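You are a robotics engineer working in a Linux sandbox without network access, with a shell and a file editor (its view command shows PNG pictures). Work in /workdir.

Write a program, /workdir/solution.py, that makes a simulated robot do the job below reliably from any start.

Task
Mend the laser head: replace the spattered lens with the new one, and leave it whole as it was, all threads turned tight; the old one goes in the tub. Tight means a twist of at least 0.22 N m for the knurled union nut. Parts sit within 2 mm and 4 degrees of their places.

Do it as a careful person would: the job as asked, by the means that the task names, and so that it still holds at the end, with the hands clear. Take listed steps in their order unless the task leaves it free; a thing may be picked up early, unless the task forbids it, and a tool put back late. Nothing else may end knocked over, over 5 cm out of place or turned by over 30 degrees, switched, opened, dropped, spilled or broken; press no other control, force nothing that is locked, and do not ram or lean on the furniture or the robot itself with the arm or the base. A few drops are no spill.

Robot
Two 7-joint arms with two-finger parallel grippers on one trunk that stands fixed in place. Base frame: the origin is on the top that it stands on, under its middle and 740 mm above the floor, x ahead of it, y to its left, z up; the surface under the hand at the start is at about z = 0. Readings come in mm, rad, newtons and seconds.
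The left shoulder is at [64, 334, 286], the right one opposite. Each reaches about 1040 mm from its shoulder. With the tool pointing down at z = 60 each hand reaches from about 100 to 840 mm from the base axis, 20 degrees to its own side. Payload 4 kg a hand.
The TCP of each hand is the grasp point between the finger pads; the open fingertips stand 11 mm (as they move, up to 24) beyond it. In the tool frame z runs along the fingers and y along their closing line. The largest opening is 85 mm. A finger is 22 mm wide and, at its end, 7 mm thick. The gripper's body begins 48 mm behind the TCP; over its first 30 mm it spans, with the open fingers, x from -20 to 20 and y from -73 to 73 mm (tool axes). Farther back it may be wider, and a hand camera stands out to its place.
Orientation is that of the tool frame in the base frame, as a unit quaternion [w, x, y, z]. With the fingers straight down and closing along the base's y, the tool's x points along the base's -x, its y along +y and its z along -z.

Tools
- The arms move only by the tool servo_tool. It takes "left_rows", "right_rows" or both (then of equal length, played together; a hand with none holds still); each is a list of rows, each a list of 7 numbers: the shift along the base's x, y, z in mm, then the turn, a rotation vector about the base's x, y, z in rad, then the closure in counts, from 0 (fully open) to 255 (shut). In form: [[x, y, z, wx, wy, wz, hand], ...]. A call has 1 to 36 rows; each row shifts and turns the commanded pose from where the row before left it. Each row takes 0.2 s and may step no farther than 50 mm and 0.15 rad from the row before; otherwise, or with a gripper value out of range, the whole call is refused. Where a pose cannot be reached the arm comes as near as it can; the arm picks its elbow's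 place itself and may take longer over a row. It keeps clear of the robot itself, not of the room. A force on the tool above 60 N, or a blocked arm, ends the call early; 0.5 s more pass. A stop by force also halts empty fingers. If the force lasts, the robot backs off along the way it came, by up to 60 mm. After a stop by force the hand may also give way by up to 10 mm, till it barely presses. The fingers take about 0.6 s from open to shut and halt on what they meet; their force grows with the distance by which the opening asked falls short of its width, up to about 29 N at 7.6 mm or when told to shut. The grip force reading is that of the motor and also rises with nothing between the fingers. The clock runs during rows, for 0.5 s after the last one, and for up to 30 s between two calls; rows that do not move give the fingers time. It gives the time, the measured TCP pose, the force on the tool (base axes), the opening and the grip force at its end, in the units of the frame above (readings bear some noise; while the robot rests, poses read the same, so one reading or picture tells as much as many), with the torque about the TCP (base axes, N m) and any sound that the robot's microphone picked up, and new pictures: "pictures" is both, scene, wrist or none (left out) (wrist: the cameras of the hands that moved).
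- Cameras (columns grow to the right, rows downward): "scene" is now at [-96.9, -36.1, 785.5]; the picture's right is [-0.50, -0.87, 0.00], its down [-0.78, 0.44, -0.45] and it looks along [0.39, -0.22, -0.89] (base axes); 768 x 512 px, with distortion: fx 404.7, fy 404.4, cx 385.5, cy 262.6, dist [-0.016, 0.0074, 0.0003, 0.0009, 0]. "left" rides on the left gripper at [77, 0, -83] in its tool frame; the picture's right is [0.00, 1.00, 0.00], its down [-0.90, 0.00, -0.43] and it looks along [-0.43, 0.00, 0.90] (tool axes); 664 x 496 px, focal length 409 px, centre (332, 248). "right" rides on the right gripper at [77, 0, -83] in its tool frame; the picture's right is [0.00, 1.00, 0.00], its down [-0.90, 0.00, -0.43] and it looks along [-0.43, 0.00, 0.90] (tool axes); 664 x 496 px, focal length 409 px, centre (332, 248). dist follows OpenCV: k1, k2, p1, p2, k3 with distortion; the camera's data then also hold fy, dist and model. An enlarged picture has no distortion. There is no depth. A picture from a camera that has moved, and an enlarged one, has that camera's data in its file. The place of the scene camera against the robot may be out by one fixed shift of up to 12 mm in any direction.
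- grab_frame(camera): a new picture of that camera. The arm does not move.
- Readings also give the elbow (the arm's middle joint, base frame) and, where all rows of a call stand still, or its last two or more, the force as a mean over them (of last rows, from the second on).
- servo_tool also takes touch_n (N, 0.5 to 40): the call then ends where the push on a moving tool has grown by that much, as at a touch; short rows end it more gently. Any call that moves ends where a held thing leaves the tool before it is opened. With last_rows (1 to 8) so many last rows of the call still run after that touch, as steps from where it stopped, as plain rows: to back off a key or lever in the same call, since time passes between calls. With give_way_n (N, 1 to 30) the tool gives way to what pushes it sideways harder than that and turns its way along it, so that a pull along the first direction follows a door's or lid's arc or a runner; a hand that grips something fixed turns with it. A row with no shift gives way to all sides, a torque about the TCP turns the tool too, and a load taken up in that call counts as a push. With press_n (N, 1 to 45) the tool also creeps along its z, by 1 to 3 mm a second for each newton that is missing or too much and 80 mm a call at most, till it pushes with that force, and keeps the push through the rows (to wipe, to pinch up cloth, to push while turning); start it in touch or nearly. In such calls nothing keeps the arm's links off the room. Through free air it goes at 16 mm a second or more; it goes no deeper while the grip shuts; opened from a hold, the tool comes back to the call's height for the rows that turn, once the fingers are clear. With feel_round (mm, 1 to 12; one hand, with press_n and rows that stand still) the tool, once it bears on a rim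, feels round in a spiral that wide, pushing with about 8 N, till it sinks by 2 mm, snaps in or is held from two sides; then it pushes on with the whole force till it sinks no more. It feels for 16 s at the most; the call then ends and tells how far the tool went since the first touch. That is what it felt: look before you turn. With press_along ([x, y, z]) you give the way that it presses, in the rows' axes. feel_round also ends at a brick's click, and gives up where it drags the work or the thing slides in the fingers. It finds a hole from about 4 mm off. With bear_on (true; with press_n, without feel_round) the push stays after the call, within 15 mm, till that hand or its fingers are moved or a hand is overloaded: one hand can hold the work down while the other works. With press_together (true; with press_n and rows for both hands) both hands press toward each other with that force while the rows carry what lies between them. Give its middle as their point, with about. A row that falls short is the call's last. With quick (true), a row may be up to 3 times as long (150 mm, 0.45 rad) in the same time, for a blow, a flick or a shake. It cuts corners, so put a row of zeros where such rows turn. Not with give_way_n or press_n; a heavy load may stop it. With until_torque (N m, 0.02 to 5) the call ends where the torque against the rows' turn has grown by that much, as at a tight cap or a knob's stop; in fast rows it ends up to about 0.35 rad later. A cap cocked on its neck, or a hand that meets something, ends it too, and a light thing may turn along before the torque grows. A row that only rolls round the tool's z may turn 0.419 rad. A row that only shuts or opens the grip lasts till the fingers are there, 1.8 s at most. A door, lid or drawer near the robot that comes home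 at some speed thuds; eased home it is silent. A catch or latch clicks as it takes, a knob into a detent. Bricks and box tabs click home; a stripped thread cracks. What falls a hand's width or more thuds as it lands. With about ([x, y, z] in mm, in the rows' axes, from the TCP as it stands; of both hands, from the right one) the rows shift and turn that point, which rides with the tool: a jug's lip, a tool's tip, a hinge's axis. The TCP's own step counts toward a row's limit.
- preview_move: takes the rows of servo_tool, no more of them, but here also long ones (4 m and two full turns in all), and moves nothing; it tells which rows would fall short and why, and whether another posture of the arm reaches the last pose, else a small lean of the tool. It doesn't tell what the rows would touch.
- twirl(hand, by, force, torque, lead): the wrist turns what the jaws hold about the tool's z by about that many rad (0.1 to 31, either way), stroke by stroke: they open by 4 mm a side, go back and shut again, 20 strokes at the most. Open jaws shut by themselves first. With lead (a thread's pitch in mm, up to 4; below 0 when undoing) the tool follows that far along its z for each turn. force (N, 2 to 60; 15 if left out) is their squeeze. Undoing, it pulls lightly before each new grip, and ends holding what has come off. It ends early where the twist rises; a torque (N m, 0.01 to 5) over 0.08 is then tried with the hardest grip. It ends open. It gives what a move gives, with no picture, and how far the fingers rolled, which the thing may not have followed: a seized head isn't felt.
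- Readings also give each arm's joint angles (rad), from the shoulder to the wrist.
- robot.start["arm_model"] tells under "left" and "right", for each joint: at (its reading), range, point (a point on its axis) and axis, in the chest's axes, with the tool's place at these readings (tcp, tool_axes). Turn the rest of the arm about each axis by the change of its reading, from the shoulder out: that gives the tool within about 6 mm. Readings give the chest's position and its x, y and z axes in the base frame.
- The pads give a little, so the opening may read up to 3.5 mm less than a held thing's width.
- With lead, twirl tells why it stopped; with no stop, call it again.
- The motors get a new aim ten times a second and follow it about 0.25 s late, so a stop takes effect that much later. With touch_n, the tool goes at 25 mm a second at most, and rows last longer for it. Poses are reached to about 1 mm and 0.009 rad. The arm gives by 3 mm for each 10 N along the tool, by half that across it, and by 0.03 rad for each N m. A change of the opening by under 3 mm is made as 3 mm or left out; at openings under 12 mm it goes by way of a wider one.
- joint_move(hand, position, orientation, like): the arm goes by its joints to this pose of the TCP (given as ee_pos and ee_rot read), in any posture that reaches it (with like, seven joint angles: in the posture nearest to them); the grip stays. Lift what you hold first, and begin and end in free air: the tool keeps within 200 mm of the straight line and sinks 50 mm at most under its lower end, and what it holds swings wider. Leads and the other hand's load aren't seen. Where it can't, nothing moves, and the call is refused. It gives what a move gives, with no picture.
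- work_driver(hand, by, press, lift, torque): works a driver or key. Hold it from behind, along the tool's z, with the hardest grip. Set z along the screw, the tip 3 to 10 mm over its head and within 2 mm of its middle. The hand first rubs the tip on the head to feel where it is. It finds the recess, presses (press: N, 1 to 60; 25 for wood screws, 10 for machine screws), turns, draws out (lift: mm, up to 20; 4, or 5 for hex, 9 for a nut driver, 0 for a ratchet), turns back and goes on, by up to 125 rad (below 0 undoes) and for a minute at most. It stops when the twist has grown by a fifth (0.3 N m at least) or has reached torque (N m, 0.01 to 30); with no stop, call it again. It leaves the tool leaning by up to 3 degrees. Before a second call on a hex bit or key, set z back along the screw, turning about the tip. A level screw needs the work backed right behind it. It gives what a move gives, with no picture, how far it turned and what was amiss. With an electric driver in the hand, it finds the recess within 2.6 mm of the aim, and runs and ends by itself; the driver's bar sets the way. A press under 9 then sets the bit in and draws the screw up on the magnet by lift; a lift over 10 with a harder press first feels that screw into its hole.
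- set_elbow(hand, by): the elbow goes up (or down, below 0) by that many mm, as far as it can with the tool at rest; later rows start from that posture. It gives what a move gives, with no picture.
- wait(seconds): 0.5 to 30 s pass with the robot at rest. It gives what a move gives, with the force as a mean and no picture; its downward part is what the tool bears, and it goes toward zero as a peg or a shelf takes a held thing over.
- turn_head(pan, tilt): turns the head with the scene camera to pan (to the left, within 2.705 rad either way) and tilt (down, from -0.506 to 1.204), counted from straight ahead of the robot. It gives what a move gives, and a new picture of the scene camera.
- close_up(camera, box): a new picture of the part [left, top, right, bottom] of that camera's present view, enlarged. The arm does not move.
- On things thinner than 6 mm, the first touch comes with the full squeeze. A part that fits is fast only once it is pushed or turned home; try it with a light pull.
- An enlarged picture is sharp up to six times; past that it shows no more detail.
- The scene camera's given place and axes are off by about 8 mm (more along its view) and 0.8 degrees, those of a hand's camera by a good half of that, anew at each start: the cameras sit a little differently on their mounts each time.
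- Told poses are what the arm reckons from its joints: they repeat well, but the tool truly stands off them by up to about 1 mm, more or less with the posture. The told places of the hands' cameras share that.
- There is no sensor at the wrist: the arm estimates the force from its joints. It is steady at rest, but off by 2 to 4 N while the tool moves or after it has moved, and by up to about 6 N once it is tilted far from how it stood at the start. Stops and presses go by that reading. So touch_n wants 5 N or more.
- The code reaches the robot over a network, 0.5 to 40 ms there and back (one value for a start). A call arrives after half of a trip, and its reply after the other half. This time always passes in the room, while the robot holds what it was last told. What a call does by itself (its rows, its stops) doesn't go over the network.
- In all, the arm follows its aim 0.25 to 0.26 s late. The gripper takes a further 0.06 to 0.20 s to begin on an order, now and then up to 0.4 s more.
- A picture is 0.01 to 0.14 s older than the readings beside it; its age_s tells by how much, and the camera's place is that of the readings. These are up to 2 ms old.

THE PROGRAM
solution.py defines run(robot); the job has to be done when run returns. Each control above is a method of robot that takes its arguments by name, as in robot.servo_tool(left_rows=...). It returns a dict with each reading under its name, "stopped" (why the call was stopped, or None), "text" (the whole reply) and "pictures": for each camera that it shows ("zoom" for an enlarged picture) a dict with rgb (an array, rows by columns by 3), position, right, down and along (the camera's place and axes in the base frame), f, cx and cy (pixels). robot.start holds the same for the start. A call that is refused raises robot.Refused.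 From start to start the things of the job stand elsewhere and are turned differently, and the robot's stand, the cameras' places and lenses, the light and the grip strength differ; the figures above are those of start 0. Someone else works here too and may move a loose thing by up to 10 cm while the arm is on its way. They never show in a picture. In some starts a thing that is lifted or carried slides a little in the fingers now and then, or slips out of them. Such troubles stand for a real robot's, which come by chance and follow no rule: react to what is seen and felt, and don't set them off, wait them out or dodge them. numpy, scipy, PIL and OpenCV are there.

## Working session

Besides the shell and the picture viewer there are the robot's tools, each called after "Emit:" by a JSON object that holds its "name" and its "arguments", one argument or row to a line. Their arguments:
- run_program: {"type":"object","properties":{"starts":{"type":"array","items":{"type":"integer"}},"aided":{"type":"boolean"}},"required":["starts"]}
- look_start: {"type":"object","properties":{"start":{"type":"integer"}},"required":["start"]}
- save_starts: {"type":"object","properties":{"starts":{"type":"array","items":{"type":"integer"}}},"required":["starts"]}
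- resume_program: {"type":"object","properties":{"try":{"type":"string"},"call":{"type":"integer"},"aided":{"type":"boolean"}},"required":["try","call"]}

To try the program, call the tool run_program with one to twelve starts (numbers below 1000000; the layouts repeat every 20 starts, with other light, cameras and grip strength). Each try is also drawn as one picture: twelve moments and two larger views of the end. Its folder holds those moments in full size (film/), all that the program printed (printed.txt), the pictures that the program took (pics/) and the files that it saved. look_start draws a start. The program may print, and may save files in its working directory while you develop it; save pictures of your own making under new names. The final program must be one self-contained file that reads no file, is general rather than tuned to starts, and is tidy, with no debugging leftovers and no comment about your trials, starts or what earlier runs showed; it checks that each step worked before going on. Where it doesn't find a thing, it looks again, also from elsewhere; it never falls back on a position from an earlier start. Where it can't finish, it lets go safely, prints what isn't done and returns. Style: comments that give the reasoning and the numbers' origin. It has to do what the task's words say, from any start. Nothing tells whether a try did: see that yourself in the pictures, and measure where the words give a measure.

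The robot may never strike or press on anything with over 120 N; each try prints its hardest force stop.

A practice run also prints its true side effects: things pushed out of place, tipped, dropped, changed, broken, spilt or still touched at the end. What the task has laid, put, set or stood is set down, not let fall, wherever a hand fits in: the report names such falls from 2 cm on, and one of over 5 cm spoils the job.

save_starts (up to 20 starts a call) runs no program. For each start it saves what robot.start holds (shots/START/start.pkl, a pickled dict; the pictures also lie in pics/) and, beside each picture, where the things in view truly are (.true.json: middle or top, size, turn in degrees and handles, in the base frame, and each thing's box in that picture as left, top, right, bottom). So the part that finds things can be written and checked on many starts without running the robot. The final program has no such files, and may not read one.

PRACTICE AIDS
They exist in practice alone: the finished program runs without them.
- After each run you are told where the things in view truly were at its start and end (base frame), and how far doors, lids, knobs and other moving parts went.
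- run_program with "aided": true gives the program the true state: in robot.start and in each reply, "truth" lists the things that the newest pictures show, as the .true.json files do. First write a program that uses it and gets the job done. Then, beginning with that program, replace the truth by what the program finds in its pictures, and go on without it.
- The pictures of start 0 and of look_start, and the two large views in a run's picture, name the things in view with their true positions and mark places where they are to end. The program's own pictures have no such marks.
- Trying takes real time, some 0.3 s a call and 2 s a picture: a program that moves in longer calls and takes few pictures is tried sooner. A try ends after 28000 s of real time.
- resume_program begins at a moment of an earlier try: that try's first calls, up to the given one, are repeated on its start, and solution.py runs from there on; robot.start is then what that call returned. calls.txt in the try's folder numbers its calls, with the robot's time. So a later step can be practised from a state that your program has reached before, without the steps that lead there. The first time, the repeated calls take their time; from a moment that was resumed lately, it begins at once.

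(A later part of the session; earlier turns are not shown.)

```bash
cd /workdir && cat src/a_head.py src/b_vision.py src/c_find.py
```

```text
"""Mend the laser head: nut off, nozzle off, spattered lens into the tub, new lens in, nozzle on, nut tight.

Lengths are in mm, angles in rad, forces in N, and places in the base frame, unless said otherwise.
"""
from collections import namedtuple
from contextlib import suppress
from itertools import product

import cv2
import numpy as np
from scipy.optimize import least_squares
from scipy.spatial.transform import Rotation

UP = np.array([0.0, 0.0, 1.0])
AROUND = np.radians(np.arange(0, 360, 15))    # the headings that a search tries
RING = np.c_[np.cos(AROUND), np.sin(AROUND), 0 * AROUND]


class Setback(Exception):
    """One attempt went wrong; the step can be tried again."""


class Slip(Setback):
    """The part in the fingers has left them."""

    def __init__(self, part):
        super().__init__(f"the {part.name} slipped out of the fingers")
        self.part = part


class Trouble(Exception):
    """A step could not be done, though it was tried again."""


# ---------------------------------------------------------------- geometry

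def turn(vector):
    return Rotation.from_rotvec(vector).as_matrix()


def turn_of(matrix):
    return Rotation.from_matrix(matrix).as_rotvec()


def unit(v):
    v = np.asarray(v, float)
    return v / np.maximum(np.linalg.norm(v, axis=-1, keepdims=True), 1e-12)


def norm(v):
    return float(np.linalg.norm(v))


def wrap(angle):
    return (angle + np.pi) % (2 * np.pi) - np.pi


def at(place, z):
    return np.array([place[0], place[1], z], float)


def angle_between(a, b):
    return float(np.arctan2(norm(np.cross(a, b)), np.dot(a, b)))


def swing(a, b):
    """The shortest turn that takes direction a to direction b, as a rotation vector."""
    about = np.cross(a, b)
    if norm(about) < 1e-9:
        about = np.cross(a, [0.6, 0.8, 0.0] if abs(a[2]) > 0.5 else UP)
    return unit(about) * angle_between(a, b)


class Pose(namedtuple("Pose", "foot axis")):
    """Where a round part is: the middle of its underside, and the direction from there to its top."""

    @property
    def axes(self):
        return turn(swing(UP, self.axis))

    @property
    def tilt(self):
        return angle_between(self.axis, UP)

    def point(self, height):
        return self.foot + height * self.axis

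    def lifted(self, by):
        return Pose(self.foot + by * UP, self.axis)

    def changed(self, step):
        """Shifted by step[:3] and leant by step[3:]."""
        return Pose(self.foot + step[:3], unit(self.axes @ [step[3], step[4], 1.0]))

    def seen_from(self, origin, axes):
        return Pose(axes.T @ (self.foot - origin), axes.T @ self.axis)

    def carried_by(self, origin, axes):
        return Pose(origin + axes @ self.foot, axes @ self.axis)


# ---------------------------------------------------------------- the parts' shapes

class Shape:
    """A solid of revolution, given by its outline: (radius, height, stuff of the face up to the next point)."""

    def __init__(self, *outlines):
        faces = [(a, b) for line in outlines for a, b in zip(line, line[1:])]
        self.r0, self.z0, self.r1, self.z1 = np.array([[*a[:2], *b[:2]] for a, b in faces], float).T
        self.stuff = np.array([a[2] for a, _ in faces] + ["air"])
        self.rings = sorted({p[:2] for line in outlines for p in line if p[0] > 0})
        self.radius, self.height = self.r0.max(), self.z0.max()

    def cast(self, eye, rays):
        """For each ray from the eye (in the shape's own axes): how far it gets, and the face it meets (-1: none)."""
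        flat = self.z0 == self.z1
        slope = (self.r1 - self.r0) / np.where(flat, 1.0, self.z1 - self.z0)
        dx, dy, dz = rays.T[:, :, None]
        r_eye = self.r0 + slope * (eye[2] - self.z0)
        a = dx ** 2 + dy ** 2 - (slope * dz) ** 2
        b = eye[0] * dx + eye[1] * dy - r_eye * slope * dz
        c = eye[0] ** 2 + eye[1] ** 2 - r_eye ** 2
        with np.errstate(all="ignore"):
            t = (self.z0 - eye[2]) / dz
            r = np.hypot(eye[0] + t * dx, eye[1] + t * dy)
            reach = np.where(flat & (t > 0) & ((r - self.r0) * (r - self.r1) <= 0), t, np.inf)
            for sign in (-1, 1):
                t = (-b + sign * np.sqrt(b * b - a * c)) / a
                z = eye[2] + t * dz
                reach = np.where(~flat & (t > 0) & (t < reach) & ((z - self.z0) * (z - self.z1) <= 0), t, reach)
        nearest = reach.min(axis=1)
        return nearest, np.where(np.isfinite(nearest), reach.argmin(axis=1), -1)

    def points(self, pose, spacing=8.0):
        """Points all over its surface."""
        count = int(max(self.height, self.radius) / spacing) + 2
        r, z = (np.linspace(a, b, count).reshape(-1, 1) for a, b in ((self.r0, self.r1), (self.z0, self.z1)))
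        a = np.linspace(0, 2 * np.pi, int(2 * np.pi * self.radius / spacing), endpoint=False)
        return pose.foot + np.stack([r * np.cos(a), r * np.sin(a), z + 0 * a], -1).reshape(-1, 3) @ pose.axes.T

    def resting(self, spot, axis):
        """Its pose with its axis this way, its middle over the spot and its lowest point on it."""
        lowest = min(z * axis[2] - r * norm(axis[:2]) for r, z in self.rings)
        return Pose(at(spot - axis * self.height / 2, spot[2] - lowest), axis)

    def lines(self, eye, spacing):
        """Points, with their tangents, on all rims and on the flanks' outlines as seen from the eye."""
        points, tangents = [], []
        for r, z in self.rings:
            a = np.linspace(0, 2 * np.pi, max(16, int(2 * np.pi * r / spacing)), endpoint=False)
            points.append(np.c_[r * np.cos(a), r * np.sin(a), np.full(len(a), z)])
            tangents.append(np.c_[-np.sin(a), np.cos(a), 0 * a])
        for r0, z0, r1, z1 in zip(self.r0, self.z0, self.r1, self.z1):
            count = int(abs(z1 - z0) / spacing)
            grazing = (r0 + (r1 - r0) * (eye[2] - z0) / (z1 - z0)) / max(norm(eye[:2]), 1e-6) if count else 1
            if abs(grazing) < 1:
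                for a in np.arctan2(eye[1], eye[0]) + np.arccos(grazing) * np.array([-1, 1]):
                    ends = np.array([[r * np.cos(a), r * np.sin(a), z] for r, z in ((r0, z0), (r1, z1))])
                    points.append(ends[0] + np.outer((np.arange(count) + 0.5) / count, ends[1] - ends[0]))
                    tangents.append(np.tile(unit(ends[1] - ends[0]), (count, 1)))
        return np.vstack(points), np.vstack(tangents)


def raised(outline, by):
    return [(r, z + by, stuff) for r, z, stuff in outline]


# The outlines are measured in enlarged pictures of the parts.
LENS_OUTLINE = [(0, 7.2, "glass"), (13.1, 7.2, "blue"), (13.1, 14, "blue"), (14.1, 15, "blue"), (17.45, 15, "blue"),
                (17.95, 14.5, "blue"), (17.95, 0.6, "blue"), (17.35, 0, "blue"), (14.1, 0, "blue"), (13.1, 1, "blue"),
                (13.1, 4, "glass"), (0, 4, "")]
NOZZLE_OUTLINE = [(0, 70, "hollow"), (1.8, 70, "hollow"), (1.8, 84, "copper"), (4, 84, "copper"),
                  (10.65, 60.2, "copper"), (10.35, 55.5, "steel"), (10.9, 55, "steel"), (10.9, 17.6, "brass"),
                  (17.92, 17.6, "brass"), (17.92, 6, "brass"), (12.5, 6, "brass"), (12.5, 0, "brass"),
                  (7.6, 0, "bore"), (7.6, 17, "bore"), (0, 17, "")]
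NUT_OUTLINE = [(12, 32, "hollow"), (12, 34.3, "dark"), (13, 35, "dark"), (25.7, 35, "dark"), (26.2, 34.5, "dark"),
               (26.2, 30, "dark"), (26.7, 29.5, "dark"), (26.7, 0.8, "dark"), (25.8, 0, "dark"), (22.5, 0, "hollow"),
               (22.5, 32, "hollow"), (12, 32, "")]
NECK_OUTLINE = [(0, 97, "window"), (11.9, 97, "window"), (11.9, 99, "steel"), (18.5, 99, "steel"),
                (18.5, 101, "steel"), (19.7, 102, "steel"), (22, 102, "steel"), (22, 90, "steel"), (0, 90, "")]


# ---------------------------------------------------------------- pictures

USUAL_GREEN = np.float32([95, 130, 105])


def ramp(x, low, high):
    return np.clip((x - low) / (high - low), 0, 1)


def camera_axes(picture):
    return np.array([picture["right"], picture["down"], picture["along"]], float).T


def bench_colour(picture):
    """The bench's green as this camera shows it in this light."""
    pixels = picture["rgb"][::4, ::4].reshape(-1, 3).astype(np.float32)
    green = pixels[(pixels[:, 1] > 1.15 * pixels[:, 0]) & (pixels[:, 1] > 1.04 * pixels[:, 2])]
    return np.median(green, axis=0) if len(green) > 500 else USUAL_GREEN


class View:
    """A picture with its camera's place and axes (columns: right, down, along)."""

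    def __init__(self, picture, eye, axes, bench, hidden=()):
        self.eye, self.axes, self.f = eye, axes, picture["f"]
        self.centre = np.array([picture["cx"], picture["cy"]]) - 0.5    # counted from the first pixel's middle
        self.rgb = cv2.GaussianBlur(picture["rgb"].astype(np.float32), (0, 0), 0.7)
        self.bench = bench
        self.clear = np.ones(self.rgb.shape[:2], np.uint8)
        for corners in hidden:
            ahead = corners[(corners - eye) @ axes[:, 2] > 5]
            cv2.fillConvexPoly(self.clear, cv2.convexHull(self.project(ahead).astype(np.int32)), 0)
        self.maps = {}

    def project(self, points):
        d = (np.asarray(points) - self.eye) @ self.axes
        return self.centre + self.f * d[..., :2] / np.maximum(d[..., 2:], 1e-3)

    def rays(self, pixels):
        d = (np.asarray(pixels, float) - self.centre) / self.f
        return unit(np.concatenate([d, np.ones_like(d[..., :1])], axis=-1) @ self.axes.T)

    def on_level(self, pixels, z):
        rays = self.rays(pixels)
        return self.eye + rays * (z - self.eye[2]) / np.minimum(rays[..., 2:], -1e-3)

    def scale(self, points):
        """Pixels to the mm at these points."""
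        return self.f / np.maximum((np.asarray(points) - self.eye) @ self.axes[:, 2], 1e-3)

    @staticmethod
    def sample(image, pixels):
        pixels = np.clip(pixels, -9999, 9999).astype(np.float32)
        pixels = pixels if pixels.ndim == 3 else pixels[:, None]
        return cv2.remap(image, pixels[..., 0], pixels[..., 1], cv2.INTER_LINEAR, borderValue=0)

    def shows(self, pixels):
        """Which of these pixels lie in the picture and are not behind the fingers."""
        return self.sample(self.clear, pixels).reshape(pixels.shape[:-1]) > 0

    def like(self, stuff):
        """How much each pixel has this stuff's colour, 0 to 1; None for stuff without a colour of its own.

        The colours are first scaled so that the bench has its usual green, which takes out light and cast.
        """
        if stuff not in self.maps:
            r, g, b = np.moveaxis(self.rgb * (USUAL_GREEN / self.bench), 2, 0)
            top = np.maximum(np.maximum(r, g), b) + 8
            green = g - (r + b) / 2
            tests = {
                "bench": lambda: ramp((g - np.maximum(r, b)) / top, 0.04, 0.10) * ramp(green, 9, 15),
                # The lens's ring turns purple where it mirrors the tub, and cyan in glare or beside the bench.
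                "blue": lambda: np.maximum(ramp((b - g) / top, 0.17, 0.33) * ramp((b - r) / top, -0.15, 0.0),
                                           ramp((b - g) / top, 0.03, 0.13) * ramp((b - r) / top, 0.28, 0.42)),
                "window": lambda: ramp(r, 90, 50),
                "hollow": lambda: ramp(top, 60, 30),
                "red": lambda: ramp((r - g) / top, 0.25, 0.4) * ramp((g - b) / top, 0.11, 0.05),
                "copper": lambda: ramp((r - g) / top, 0.18, 0.32) * ramp((g - b) / top, 0.05, 0.13),
                "brass": lambda: ramp((np.minimum(r, g) - b) / top, 0.17, 0.33) * ramp((r - g) / top, 0.42, 0.3),
                "dark": lambda: ramp(top, 150, 115) * ramp(green, 19, 9) * ramp(abs(r - b) / top, 0.3, 0.18),
            }
            self.maps[stuff] = tests[stuff]().astype(np.float32) if stuff in tests else None
        return self.maps[stuff]


def meet(view, shape, pose, pixels):
    """How far the rays of these pixels get, and which faces of the shape they meet."""
    return shape.cast(pose.axes.T @ (view.eye - pose.foot), view.rays(pixels) @ pose.axes)


# Points of a shape, counted from its foot with its axis this way, and the pixels at which they were found.
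Edges = namedtuple("Edges", "axis points normals targets tried")


def find_edges(view, shape, pose, reach, screens=()):
    """Look across each visible border between two stuffs, up to reach mm either way, for where it truly is."""
    points, tangents = shape.lines(pose.axes.T @ (view.eye - pose.foot), 1.5)
    points, tangents = points @ pose.axes.T, tangents @ pose.axes.T
    world = pose.foot + points
    pixels = view.project(world)
    normals = unit((view.project(world + 0.1 * tangents) - pixels)[:, ::-1] * [1, -1])
    across = normals * view.scale(world)[:, None]    # one mm across the border, in pixels
    distance = np.linalg.norm(world - view.eye, axis=1)
    (far_a, face_a), (far_b, face_b) = (meet(view, shape, pose, pixels + s * across) for s in (-0.1, 0.1))
    stuff_a, stuff_b = shape.stuff[face_a], shape.stuff[face_b]
    keep = (stuff_a != stuff_b) & (np.minimum(far_a, far_b) > distance - 3)
    keep &= view.shows(pixels - 1.5 * across) & view.shows(pixels + 1.5 * across)
    for other in screens:
        for s in (-2, 2):
            keep &= meet(view, *other, pixels + s * across)[0] > distance
    coloured = [s for s in set(shape.stuff) if view.like(s) is not None]
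    keep &= np.isin(stuff_a, coloured) | np.isin(stuff_b, coloured)
    points, pixels, normals, across, stuff_a, stuff_b = (
        v[keep] for v in (points, pixels, normals, across, stuff_a, stuff_b))
    if not len(points):
        return Edges(pose.axis, points, normals, pixels, 0)
    grain = 1 / view.scale(pose.foot)    # one pixel, in mm
    reach = max(reach, 1.5 * grain)
    step = max(0.06, reach / 30)
    half = int(np.ceil(max(0.8, reach / 4, 2 * grain) / step))
    offsets = np.arange(-int(reach / step) - half, int(reach / step) + half + 1) * step
    track = pixels[:, None] + offsets[None, :, None] * across[:, None]
    seen = view.shows(track)

    def rise(signal, width):
        """Mean after less mean before, for each offset within reach."""
        total = np.cumsum(signal, axis=1) - signal / 2
        part = lambda k: total[:, half + k:total.shape[1] - half + k]
        return (part(width) - 2 * part(0) + part(-width)) / width

    colours, width = view.sample(view.rgb, track), min(half, max(1, int(max(0.2, grain) / step)))
    steep = np.linalg.norm(rise(colours, width), axis=2)
    # Dark grey against steel or shadow shows only as a step in the light, of a tenth or so.
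    contrast = steep / (np.linalg.norm(colours[:, half:-half], axis=2) + 30)
    score = 0.45 * ((stuff_a == "dark") | (stuff_b == "dark"))[:, None] * ramp(contrast, 0.03, 0.12)
    for stuff in coloured:
        side = (stuff_b == stuff).astype(float) - (stuff_a == stuff)
        score = score + side[:, None] * rise(view.sample(view.like(stuff), track), half)
    score = score * (seen[:, :-2 * half] & seen[:, 2 * half:])
    inner = offsets[half:-half]
    best = (score * (1 - 0.3 * (inner / reach) ** 2)).argmax(axis=1)
    good = score.max(axis=1) > 0.3
    # The colour maps are not linear in the light, so the steepest change of the colour itself sets the place.
    steep = steep * (abs(inner - inner[best][:, None]) <= max(0.4, 2 * width * step))
    weight = np.maximum(steep - 0.6 * steep.max(axis=1, keepdims=True), 0) + 1e-9
    found = (weight * inner).sum(axis=1) / weight.sum(axis=1)
    return Edges(pose.axis, points[good], normals[good], (pixels + found[:, None] * across)[good], len(points))


def misfit(view, pose, edges):
    """How far, in mm, the shape's borders lie from those found."""
    world = pose.foot + edges.points @ turn(swing(edges.axis, pose.axis)).T
    return ((view.project(world) - edges.targets) * edges.normals).sum(axis=1) / view.scale(world)


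FREE = np.array([30, 30, 10, 0.4, 0.4])          # how far a fit may stray from its guess: x, y, z, two leans
LEVEL = np.array([30, 30, 10, 1e-4, 1e-4])
STANDING = np.array([30, 30, 0.02, 1e-4, 1e-4])


def fit(view, shape, guess, freedom=FREE, reach=6.0, screens=()):
    """The pose that lays the shape's borders on the picture's, and the share of them that then agree."""
    step, pose, agree = np.zeros(5), guess, 0.0
    for span in [reach] + [s for s in (6.0, 4.0, 2.5, 1.5, 1.0, 0.7) if s <= reach]:
        edges = find_edges(view, shape, pose, span, screens)
        if len(edges.points) < 12:
            return pose, 0.0
        spread = max(span / 5, 0.4 / view.scale(pose.foot))
        # Height and lean show only in small differences, so they stay near the guess until the rest is close.
        scale = freedom * [1, 1, *[min(1, 1 / span ** 2)] * 3]
        for _ in range(4):
            base = misfit(view, guess.changed(step), edges)
            slopes = np.array([misfit(view, guess.changed(step + 1e-4 * e), edges) - base for e in np.eye(5)]).T / 1e-4
            weight = 0.2 / (spread ** 2 + base ** 2)    # neighbouring points err alike: five count as one
            step = step - np.linalg.solve(slopes.T @ (weight[:, None] * slopes) + np.diag(scale ** -2),
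                                          slopes.T @ (weight * base) + step / scale ** 2)
        pose = guess.changed(step)
        agree = (abs(misfit(view, pose, edges)) < max(0.5, 0.8 / view.scale(pose.foot))).sum() / max(edges.tried, 40)
    return pose, agree


def coverage(view, shape, pose, screens=()):
    """How well the picture's colours fill the shape and end with it: their overlap over their union."""
    middle = pose.point((shape.height + shape.z0.min()) / 2)
    size = (np.hypot(shape.radius, (shape.height - shape.z0.min()) / 2) + 4) * view.scale(middle)
    steps = np.linspace(-size, size, 28)
    pixels = view.project(middle) + np.stack(np.meshgrid(steps, steps), axis=-1).reshape(-1, 2)
    reach, face = meet(view, shape, pose, pixels)
    seen = view.shows(pixels)
    for other in screens:
        seen &= meet(view, *other, pixels)[0] >= np.minimum(reach, norm(middle - view.eye))
    stuff = shape.stuff[face]
    both = either = hidden = 0.0
    for name in set(shape.stuff) & {"blue", "copper", "brass", "dark", "window"}:
        wanted, found = stuff == name, view.sample(view.like(name), pixels)[:, 0]
        both += found[seen & wanted].sum()
        either += (seen & wanted).sum() + found[seen & (face < 0)].sum() / 2
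        hidden += (~seen & wanted).sum()
    return both / max(either, hidden / 2, 1)


def spots(view, stuff, radius, level):
    """The middles, in pixels, of patches of this stuff with about this radius, the plainest first."""
    middle = view.on_level(np.array(view.clear.shape[::-1]) / 2, level)
    size = np.clip(radius * view.scale(middle), 1.5, min(view.clear.shape) / 2)
    shrink = min(1.0, 6 / size)
    patch = cv2.resize(view.like(stuff) * view.clear, None, fx=shrink, fy=shrink, interpolation=cv2.INTER_AREA)
    patch = cv2.morphologyEx(patch, cv2.MORPH_CLOSE, cv2.getStructuringElement(cv2.MORPH_ELLIPSE, (9, 9)))    # rings
    patch = cv2.GaussianBlur(patch, (0, 0), 0.7 * size * shrink) - cv2.GaussianBlur(patch, (0, 0), 1.6 * size * shrink)
    rows, columns = np.nonzero((patch == cv2.dilate(patch, np.ones((7, 7)))) & (patch > 0.06))
    order = np.argsort(-patch[rows, columns])[:12]
    return (np.c_[columns, rows][order] + 0.5) / shrink - 0.5


Sighting = namedtuple("Sighting", "sure pose")


def best_sighting(sightings):
    return max(sightings, key=lambda found: found.sure, default=Sighting(0.0, None))


def crossing(eyes, points):
    """Where sightings of one point best agree: each is some seven times surer across its ray than along it."""
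    weights = [np.eye(3) - 0.98 * np.outer(ray, ray) for ray in unit(np.subtract(points, eyes))]
    return np.linalg.solve(sum(weights), sum(weight @ point for weight, point in zip(weights, points)))


class Part:
    """A loose round part: how it looks, how it is gripped, and where it was last seen."""

    outline = None
    seat = None      # height of its underside on the whole head
    colour = None    # the stuff by which it is picked out,
    patch = None     # and the height and radius of that stuff on it
    width = None     # the opening that the fingers read on it
    tip = None       # height of the fingertips over its underside, in a square grip
    waist = None     # height of the pads' middle in a leant grip
    lean = 0.8       # the most that the fingers can lean on it as it stands, with the camera clear of the bench
    sag = 0.0        # how far its axis points down when it lies on its side
    propped = 0.8    # its tilt, roughly, when it leans on something

    def __init__(self, name):
        self.name, self.shape = name, Shape(self.outline)
        # This far behind any grip on it, the fingertips are clear of it.
        self.depth = max(self.shape.height - self.tip, np.hypot(self.shape.radius, self.shape.height / 2) + 5) + 12
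        self.pose = None
        self.seated = False    # whether it sits right on the head

    @property
    def middle(self):
        return self.pose.point(self.shape.height / 2)

    def lying(self, heading):
        """Its axis when it lies on its side with its top toward this heading."""
        return unit([np.cos(heading), np.sin(heading), -np.tan(self.sag)])

    def grasp(self, pose, axes):
        """The TCP's place for gripping it at this pose with the tool turned so."""
        along = -np.dot(axes[:, 2], pose.axis)
        # The pads meet its axis 5 mm behind their tips. Their corners must stay off the end that it may stand on.
        height, spare = self.waist, 4 + 5 * abs(along) + 9 * np.sqrt(max(1 - along ** 2, 0))
        if along > 0.99:
            height = self.tip + 5
        elif abs(along) > 0.4:
            height = max(height, spare) if along > 0 else min(height, self.shape.height - spare)
        return pose.point(height) - (fingertip(self.width) - 5) * axes[:, 2]

    def fit_to(self, view, guess, reach, screens):
        return fit(view, self.shape, guess, FREE, reach, screens)

    def judge(self, view, guess, reach, screens=()):
        """Fit it near the guess; gives the pose and how well edges and colours bear that out, 0 to 1."""
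        pose, agree = self.fit_to(view, guess, reach, screens)
        sure = min(agree, coverage(view, self.shape, pose, screens))
        dbg("judge", self.name, guess.foot, "->", pose.foot, "tilt", np.degrees(pose.tilt), agree, sure)  #D
        return Sighting(sure, pose)

    def sightings(self, view, level, possible, screens):
        """Its poses, resting at about this height, that the picture suggests at pixels where that is possible."""
        propped = [np.sin(self.propped), 0, np.cos(self.propped)]
        axes = [UP, *map(self.lying, AROUND), *(turn(heading * UP) @ propped for heading in AROUND[::2])]
        heights = [level + self.shape.resting(np.zeros(3), axis).point(self.patch[0])[2] for axis in axes]
        for pixel in filter(possible, spots(view, self.colour, self.patch[1], heights[0])):
            guesses = [Pose(view.on_level(pixel, z) - self.patch[0] * axis, axis) for z, axis in zip(heights, axes)]
            fill = [coverage(view, self.shape, guess, screens) for guess in guesses]
            tried = 8 if view.scale(guesses[0].foot) > 2.5 else 2    # only a near view tells the ways of lying apart
            for k in {0, *np.argsort(fill)[-tried:]}:
                if fill[k] > max(0.25, 0.5 * max(fill)):
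                    yield self.judge(view, guesses[k], 8.0, screens)

    def alike(self, a, b, shift, lean=np.pi):
        """Whether two of its poses differ by less than this, leaving aside which end is which."""
        middles = [pose.point(self.shape.height / 2) for pose in (a, b)]
        return norm(middles[0] - middles[1]) < shift and abs(np.dot(a.axis, b.axis)) >= np.cos(lean)


class Lens(Part):
    outline, seat, colour, patch = LENS_OUTLINE, 99.0, "blue", (8, 18)
    width, tip, waist, lean = 35.4, 5.5, 7.5, 0.6

    def __init__(self, name, clean):
        super().__init__(name)
        self.clean = clean

    def fit_to(self, view, guess, reach, screens):
        """Its two faces differ only in how deep the glass lies, which shows from near by when it lies flat."""
        pose, agree = super().fit_to(view, guess, reach, screens)
        middle, way = pose.point(self.waist), np.sign(pose.axis[2]) * UP
        if self.clean and agree > 0.4 and view.scale(middle) > 3 and middle[2] < 18 and abs(pose.axis[2]) > 0.95:
            (_, same), (flipped, better) = (fit(view, self.shape, Pose(middle - self.waist * axis, axis), LEVEL, 2.5,
                                                screens) for axis in (way, -way))
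            if better > max(same + 0.05, agree - 0.1):
                pose, agree = flipped, better
        return pose, agree if self.has_its_glass(view, pose) else 0.0

    def has_its_glass(self, view, pose):
        """The new lens's glass is bluish and the spattered one's brown; where none shows, it may be either."""
        pixels = view.project(pose.point(5.5) + np.mgrid[-9:10:2, -9:10:2, 0:1].reshape(3, -1).T @ pose.axes.T)
        pixels = pixels[(self.shape.stuff[meet(view, self.shape, pose, pixels)[1]] == "glass") & view.shows(pixels)]
        if len(pixels) < 12:
            return True
        red, _, blue = np.median(view.sample(view.rgb, pixels)[:, 0], axis=0) * USUAL_GREEN / view.bench
        return (blue > 0.85 * red) == self.clean


class Nozzle(Part):
    outline, seat, colour, patch = NOZZLE_OUTLINE, 108.0, "copper", (66, 10)
    width, tip, waist = 22.0, 26.0, 37.0
    sag = 0.17    # from its collar down to its cone
    propped = 1.1


class Nut(Part):
    outline, seat, colour, patch = NUT_OUTLINE, 96.0, "dark", (17.5, 26.7)
    # The square grip is shallow, so that the nozzle's tip stays clear of the palm as the nut goes over it.
    width, tip, waist = 53.5, 24.0, 17.5

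    def fit_to(self, view, guess, reach, screens):
        """Its outline is the same end for end, but only its top is evenly lit from the rim inward."""
        pose, agree = super().fit_to(view, guess, reach, screens)
        facing = np.dot(pose.axis, unit(view.eye - pose.point(self.waist)))
        end = pose.point(self.shape.height * (facing > 0))
        inner, rim = (view.project(end + radius * RING @ pose.axes.T) for radius in (18.5, 24.3))
        seen = view.shows(inner) & view.shows(rim)
        if agree > 0.2 and abs(facing) > 0.3 and seen.sum() > 5:
            inner, rim = (view.sample(view.rgb, pixels[seen]).sum(axis=-1) + 1 for pixels in (inner, rim))
            even = abs(np.median(inner / rim) - 1) < 0.25    # the top gives 0.9 to 1.1, the mouth mostly under 0.6
            if even != (facing > 0):
                flipped, better = super().fit_to(view, Pose(pose.point(self.shape.height), -pose.axis), 4.0, screens)
                if better > agree or not even:
                    return flipped, better
        return pose, agree
```

```bash
cd /workdir && cat src/d_arm.py src/e_room.py
```

```text
# ---------------------------------------------------------------- the arms

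SHOULDER = np.array([64.0, 334.0, 286.0])    # the left one
FINGERS_DOWN = np.diag([1.0, -1.0, -1.0])    # the camera's side of the tool toward the base's x
WINDING = 2.4       # the wrist turns this far either way before the elbow has to sink for it
TURN_STEP = 0.14    # a row may turn by 0.15


def tool_axes(heading, along=-UP):
    """The tool with its camera's side toward this heading, then leant so that the fingers point along."""
    return turn(swing(-UP, along)) @ turn(heading * UP) @ FINGERS_DOWN


def heading_of(axes):
    side = turn(swing(axes[:, 2], -UP)) @ axes[:, 0]
    return np.arctan2(side[1], side[0])


def swivelled(place, axes, centre, by):
    """The tool's pose turned about the upright through this point."""
    return centre + turn(by * UP) @ (place - centre), turn(by * UP) @ axes


def fingertip(gap):
    """How far the tips stand beyond the TCP: they swing on 57 mm links, from 11 mm (open) to 24 mm (shut)."""
    return 11 + 57.15 * (np.sqrt(1 - (gap / 114.3 - 0.1) ** 2) - 0.765)


def finger_hulls(gap):
    """Corners, in the tool's axes, of the pads, the fingers' backs, the links and the palm, with a little to spare."""
    y, z = gap / 2, fingertip(gap)
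    outlines = ([(11.5, y, z), (11.5, y + 8, z), (11.5, y, z - 39), (11.5, y + 8, z - 39)],
                [(8, y + 6, z - 8), (8, y + 13, z - 14), (14, y + 20, z - 42), (14, y + 3, z - 42)],
                [(18, y + 4, z - 42), (18, y + 16, z - 42), (20, y + 1, -70), (20, y + 33, z - 56), (20, y + 33, -70)],
                [(22, 0, -47), (22, 25, -47), (22, 0, -70), (22, 25, -70)])
    return [np.array([(sx * a, sy * b, c) for a, b, c in outline for sx in (-1, 1)])
            for outline in outlines for sy in (-1, 1)]


def hand_points(gap):
    """Points all over the hand, in the tool's axes: fingers, palm, wrist and camera."""
    points = [(hull[:, None] + t * (hull[None] - hull[:, None])).reshape(-1, 3)
              for hull in finger_hulls(gap) for t in (0.25, 0.5)]
    points += [radius * RING + z * UP for radius, z in (
        (20, -48), (42, -78), (48, -110), (50, -150), (60, -220), (65, -270), (70, -320))]
    points += [radius * RING + [82, 0, z] for radius, z in ((0, -61), (20, -66), (32, -85), (32, -105))]
    return np.unique(np.vstack(points).round(), axis=0)


class Arm:
    def __init__(self, robot, side):
        self.robot, self.side = robot, side
        self.sign = 1 if side == "left" else -1
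        self.shoulder = SHOULDER * [1, self.sign, 1]
        self.note(robot.start)
        self.aim, self.closure = (self.place, self.axes), 0
        picture = robot.start["pictures"][side]
        self.camera = self.axes.T @ (picture["position"] - self.place), self.axes.T @ camera_axes(picture)
        self.green = bench_colour(picture)
        self.head = None    # the head's axis as this arm finds it, once its camera is calibrated
        self.load = None    # the part in its fingers,
        self.grip = None    # and that part's pose in the tool's axes

    def note(self, reply):
        def read(name):
            return np.array(reply[f"{self.side}_{name}"], float)
        self.place, self.axes = read("ee_pos"), Rotation.from_quat(read("ee_rot")[[1, 2, 3, 0]]).as_matrix()
        self.force, self.torque, self.gap = read("ft_force"), read("ft_torque"), float(read("finger_gap"))
        self.elbow, self.wrist_turn = read("elbow"), -self.sign * read("joint angles")[6]

    @property
    def twist(self):
        """The torque on the tool about the head's axis, in N m."""
        return (self.torque + np.cross(self.place - self.head, self.force) / 1000)[2]

    # Reach and the wrist's winding

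    def to_wrist(self, place, axes):
        return place - 309.5 * axes[:, 2] - self.shoulder

    def reaches(self, place, axes):
        """The elbow folds to 230 mm and stretches to 735 mm; this keeps some way from both."""
        return 243 < norm(self.to_wrist(place, axes)) < 710

    def bearing(self, place, axes):
        return np.arctan2(*self.to_wrist(place, axes)[1::-1])

    def winding(self, place, axes):
        """How far the wrist is turned from its middle, where the camera is on the side away from the shoulder."""
        return wrap(heading_of(axes) - self.bearing(place, axes))

    def wound(self, place, winding):
        """The tool's axes, fingers down, with the wrist turned so far."""
        return tool_axes(self.bearing(place, FINGERS_DOWN) + winding)

    def raise_elbow(self):
        """Leant moves can leave the elbow out to the side, where it meets the mast and hems the wrist in."""
        aside = np.dot(self.elbow - self.shoulder, unit(np.cross(UP, self.to_wrist(self.place, self.axes))))
        dbg("elbow", self.side, aside, self.elbow) if abs(aside) > 60 else None  #D
        if abs(aside) > 120:
            with suppress(self.robot.Refused):
                self.note(self.robot.set_elbow(hand=self.side, by=300))
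                dbg("   raised", self.elbow, self.place - self.aim[0])  #D

    # Moves

    def path(self, stops, step=45.0, turn_step=TURN_STEP):
        """Poses, one for each row, through these stops; the wrist never winds over its ends."""
        place, axes = self.aim
        winding = self.wrist_turn + wrap(self.winding(place, axes) - self.wrist_turn)
        poses = []
        for to, to_axes in stops:
            bearing_change = wrap(self.bearing(to, to_axes) - self.bearing(place, axes))
            twist = wrap(heading_of(to_axes) - heading_of(axes))
            if abs(twist) > 0.05:
                twist = self.winding(to, to_axes) - winding + bearing_change
            lean, to_lean = swing(-UP, axes[:, 2]), swing(-UP, to_axes[:, 2])
            count = int(max(norm(to - place) / step, (abs(twist) + norm(to_lean - lean)) / turn_step)) + 1
            for t in np.arange(1, count + 1) / count:
                poses.append((place + t * (to - place), turn(lean + t * (to_lean - lean))
                              @ turn((heading_of(axes) + t * twist) * UP) @ FINGERS_DOWN))
            place, axes, winding = to, to_axes, winding + twist - bearing_change
        return poses

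    def rows(self, poses):
        """The robot takes each shift to the nearest 0.1 mm; with the places rounded, nothing is lost over the rows."""
        return [[*(b[0].round(1) - a[0].round(1)).tolist(), *turn_of(b[1] @ a[1].T).tolist(), self.closure]
                for a, b in zip([self.aim] + poses, poses)]

    def can_follow(self, stops):
        rows = self.rows(self.path(stops, 150.0, 0.7))
        return "every row is in reach" in self.robot.preview_move(**{self.side + "_rows": rows})["text"]

    def follow(self, poses, **stop_at):
        """Play these poses. Tells whether the touch or torque asked for ended it; other stops are setbacks."""
        far = norm(poses[-1][0] - self.aim[0]) > 30
        for first in range(0, len(poses), 36):
            batch = poses[first:first + 36]
            reply = self.robot.servo_tool(**{self.side + "_rows": self.rows(batch)}, **stop_at)
            self.note(reply)
            self.aim = batch[-1]
            short = norm(self.place - self.aim[0]) > 8 or norm(turn_of(self.axes @ self.aim[1].T)) > 0.15
            if reply["stopped"] or short:
                self.aim = self.place, self.axes
            if self.load and (self.gap < self.load.width - 6 or "left the tool" in (reply["stopped"] or "")):
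                part, self.load = self.load, None
                part.pose = self.grip.carried_by(self.place, self.axes)
                raise Slip(part)
            if reply["stopped"] and stop_at:
                return True
            if reply["stopped"] or short:
                raise Setback(f"the {self.side} arm did not get where it should")
        # After a stop, the arm's own aim and the one kept here differ a little; moves through the air take that out.
        if far and not stop_at:
            place, axes = self.aim
            self.aim = place + 0.3 * (self.place - place), turn(0.3 * turn_of(self.axes @ axes.T)) @ axes
        return False

    def go(self, place, axes=None, step=45.0, **stop_at):
        return self.follow(self.path([(place, self.aim[1] if axes is None else axes)], step), **stop_at)

    def wind(self, winding):
        self.roll(winding - self.winding(*self.aim))

    def advance(self, by, step=45.0, **stop_at):
        """Move along the fingers."""
        return self.go(self.aim[0] + by * self.aim[1][:, 2], step=step, **stop_at)

    def roll(self, by, rise=0.0, **stop_at):
        """Turn about the tool's own axis, counterclockwise from behind the hand.

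        The rows are no longer than other turns: in faster ones the elbow swings out to help the wrist.
        """
        (place, axes), count = self.aim, int(abs(by) / TURN_STEP) + 1
        return self.follow([(place - t * rise * axes[:, 2], axes @ turn(-t * by * UP))
                            for t in np.arange(1, count + 1) / count], **stop_at)

    def swivel(self, by):
        """Turn about the head's axis, counterclockwise from above."""
        count = int(abs(by) / 0.05) + 1
        self.follow([swivelled(*self.aim, self.head, t * by) for t in np.arange(1, count + 1) / count])

    def open_to(self, gap):
        self.closure = int(np.clip(round(255 * (1 - gap / 85)), 0, 255))
        self.follow([self.aim])

    # Pictures

    def view(self, picture):
        hidden = [self.place + hull @ self.axes.T for hull in finger_hulls(self.gap)]
        return View(picture, self.place + self.axes @ self.camera[0], self.axes @ self.camera[1], self.green, hidden)

    def look(self):
        picture = self.robot.grab_frame(camera=self.side)["pictures"][self.side]
        self.green = bench_colour(picture)
        return dbg_view(self, self.view(picture), picture)  #D
        return self.view(picture)

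    def look_at(self, point, radius):
        """An enlarged picture of all within this radius of a point."""
        picture = self.robot.start["pictures"][self.side]
        whole, size = self.view(picture), np.array(picture["rgb"].shape[1::-1])
        half = np.minimum(radius * whole.scale(point) * size / size[1], size / 2)
        middle = np.clip(whole.project(point), half, size - half)
        box = [int(v) for v in (*(middle - half), *(middle + half))]
        picture = self.robot.close_up(camera=self.side, box=box)["pictures"]["zoom"]
        return dbg_view(self, self.view(picture), picture)  #D
        return self.view(picture)


# ---------------------------------------------------------------- the bench

CELL = 2.0
CORNER = np.array([-100.0, -650.0])    # the map covers all that the arms reach in front of the robot
GRID = np.stack(np.meshgrid(CORNER[0] + CELL * np.arange(450), CORNER[1] + CELL * np.arange(650), indexing="ij"), -1)
FROM_MAST = np.linalg.norm(GRID, axis=-1)
FROM_ARM = np.hypot(GRID[..., 0] - SHOULDER[0], abs(GRID[..., 1]) - SHOULDER[1])

# Half length, half width and height of the head's plate, body, side plates and hose fittings.
HEAD_BOXES = [(50, 65, 11), (32, 32, 90), (20, 46, 46), (47, 18, 40)]
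TUB_HALF, TUB_RIM, TUB_FLOOR = np.array([52.5, 47.5]), 32.0, 4.0


def cells(points):
    index = np.rint((np.asarray(points)[..., :2] - CORNER) / CELL).astype(int)
    return tuple(np.moveaxis(np.clip(index, 0, np.array(GRID.shape[:2]) - 1), -1, 0))


def disc(radius):
    return cv2.getStructuringElement(cv2.MORPH_ELLIPSE, (2 * round(radius / CELL) + 1,) * 2)


def distance_to(mask):
    return CELL * cv2.distanceTransform((~mask).astype(np.uint8), cv2.DIST_L2, 5)


def in_box(points, middle, heading, half):
    local = (points - middle[:2]) @ turn(heading * UP)[:2, :2]
    return (abs(local) <= half).all(axis=-1)


def from_above(view, stuff, z):
    """The picture's colour map laid out on the bench's grid, at this height."""
    pixels = view.project(np.dstack([GRID, np.full(GRID.shape[:2], z)]))
    return (view.sample(view.like(stuff), pixels) > 0.5) & view.shows(pixels)


def find_tub(view, near=None):
    """The tub's middle and heading, from its red rim; None unless the picture shows the whole of it."""
    red = cv2.morphologyEx(from_above(view, "red", TUB_RIM).astype(np.uint8), cv2.MORPH_CLOSE, disc(4))
    found = []
    for outline in cv2.findContours(red, cv2.RETR_EXTERNAL, cv2.CHAIN_APPROX_SIMPLE)[0]:
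        middle, size, degrees = cv2.minAreaRect((CORNER + CELL * outline[:, 0, ::-1]).astype(np.float32))
        # The near wall's outside shows too, and adds up to 20 mm on the camera's side.
        if 85 < min(size) and max(size) < 128 and cv2.contourArea(outline) * CELL ** 2 > 0.5 * size[0] * size[1]:
            found.append((np.array(middle), np.radians(degrees) + (np.pi / 2 if size[1] > size[0] else 0)))
    near = view.eye if near is None else near
    return min(found, key=lambda tub: norm(tub[0] - near[:2]), default=None)


class Bench:
    """What stands where: bare top, head, tub, leaflet and loose parts, as heights on a grid."""

    def __init__(self, views, head):
        self.head = head
        self.bare = np.any([from_above(view, "bench", 0.0) for view in views], axis=0)
        self.bare = cv2.morphologyEx(self.bare.astype(np.uint8), cv2.MORPH_CLOSE, disc(3)) > 0    # scratches
        self.tub = None
        # The robot's mast, its foot, and the arms' bases under their shoulders stand on the bench too.
        robot = np.select([FROM_MAST < 42, FROM_MAST < 60, FROM_ARM < 70], [270.0, 40.0, 270.0])
        self.fixed = np.max([self.leaflet(), self.head_heights(), robot], axis=0)

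    def head_heights(self):
        near = np.linalg.norm(GRID - self.head[:2], axis=-1) < 85
        heading = min(np.radians(np.arange(0, 180, 2)),
                      key=lambda h: self.bare[near][in_box(GRID[near], self.head, h, HEAD_BOXES[0][:2])].sum())
        neck = 102 * (np.linalg.norm(GRID - self.head[:2], axis=-1) < 23)
        return np.max([neck] + [box[2] * in_box(GRID, self.head, heading, box[:2]) for box in HEAD_BOXES], axis=0)

    def leaflet(self):
        """The leaflet leans back from its foot, 265 mm up in 150; its foot is the longest straight end of the green."""
        large = cv2.morphologyEx((~self.bare).astype(np.uint8), cv2.MORPH_OPEN, disc(70)) > 0
        offset = GRID - self.head[:2]
        border = offset[large & (distance_to(self.bare) <= CELL) & (np.linalg.norm(offset, axis=-1) < 450)]
        lines = []
        for heading in np.radians(np.arange(-50, 51)):
            back = np.array([np.cos(heading), np.sin(heading)])
            votes, depths = np.histogram(border @ back, np.arange(60, 360, 2))
            votes = np.convolve(votes, [1, 1, 1], "same")
            lines.append((votes.max(), depths[votes.argmax()], heading))
        votes, depth, heading = max(lines)
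        dbg("leaflet", votes, depth, np.degrees(heading))  #D
        if votes * CELL < 100:
            return 270.0 * large
        behind = offset @ [np.cos(heading), np.sin(heading)] - depth
        return np.clip(10 + behind * 265 / 150, 0, 270) * ~self.bare

    def heights(self, parts):
        top = self.fixed.astype(np.float32)
        if self.tub:
            walls = in_box(GRID, *self.tub, TUB_HALF) & ~in_box(GRID, *self.tub, TUB_HALF - 5)
            top = np.maximum(top, TUB_RIM * walls + TUB_FLOOR * (in_box(GRID, *self.tub, TUB_HALF) & ~walls))
        for part in parts:
            points = part.shape.points(part.pose, CELL)
            np.maximum.at(top, cells(points), points[:, 2])
        return top.astype(np.float32)


class Room:
    """Tells how far a hand keeps from all that stands on the bench."""

    def __init__(self, heights):
        self.heights = heights
        self.layers = []
        for margin in (2, 4, 6, 10, 14, 20):
            grown = cv2.dilate(heights, disc(margin))
            self.layers.append((margin, grown + np.where(grown > 12, margin, 1.0)))

    def clearance(self, points):
        index = cells(points)
        return max([margin for margin, top in self.layers if (points[:, 2] >= top[index]).all()], default=0)
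```

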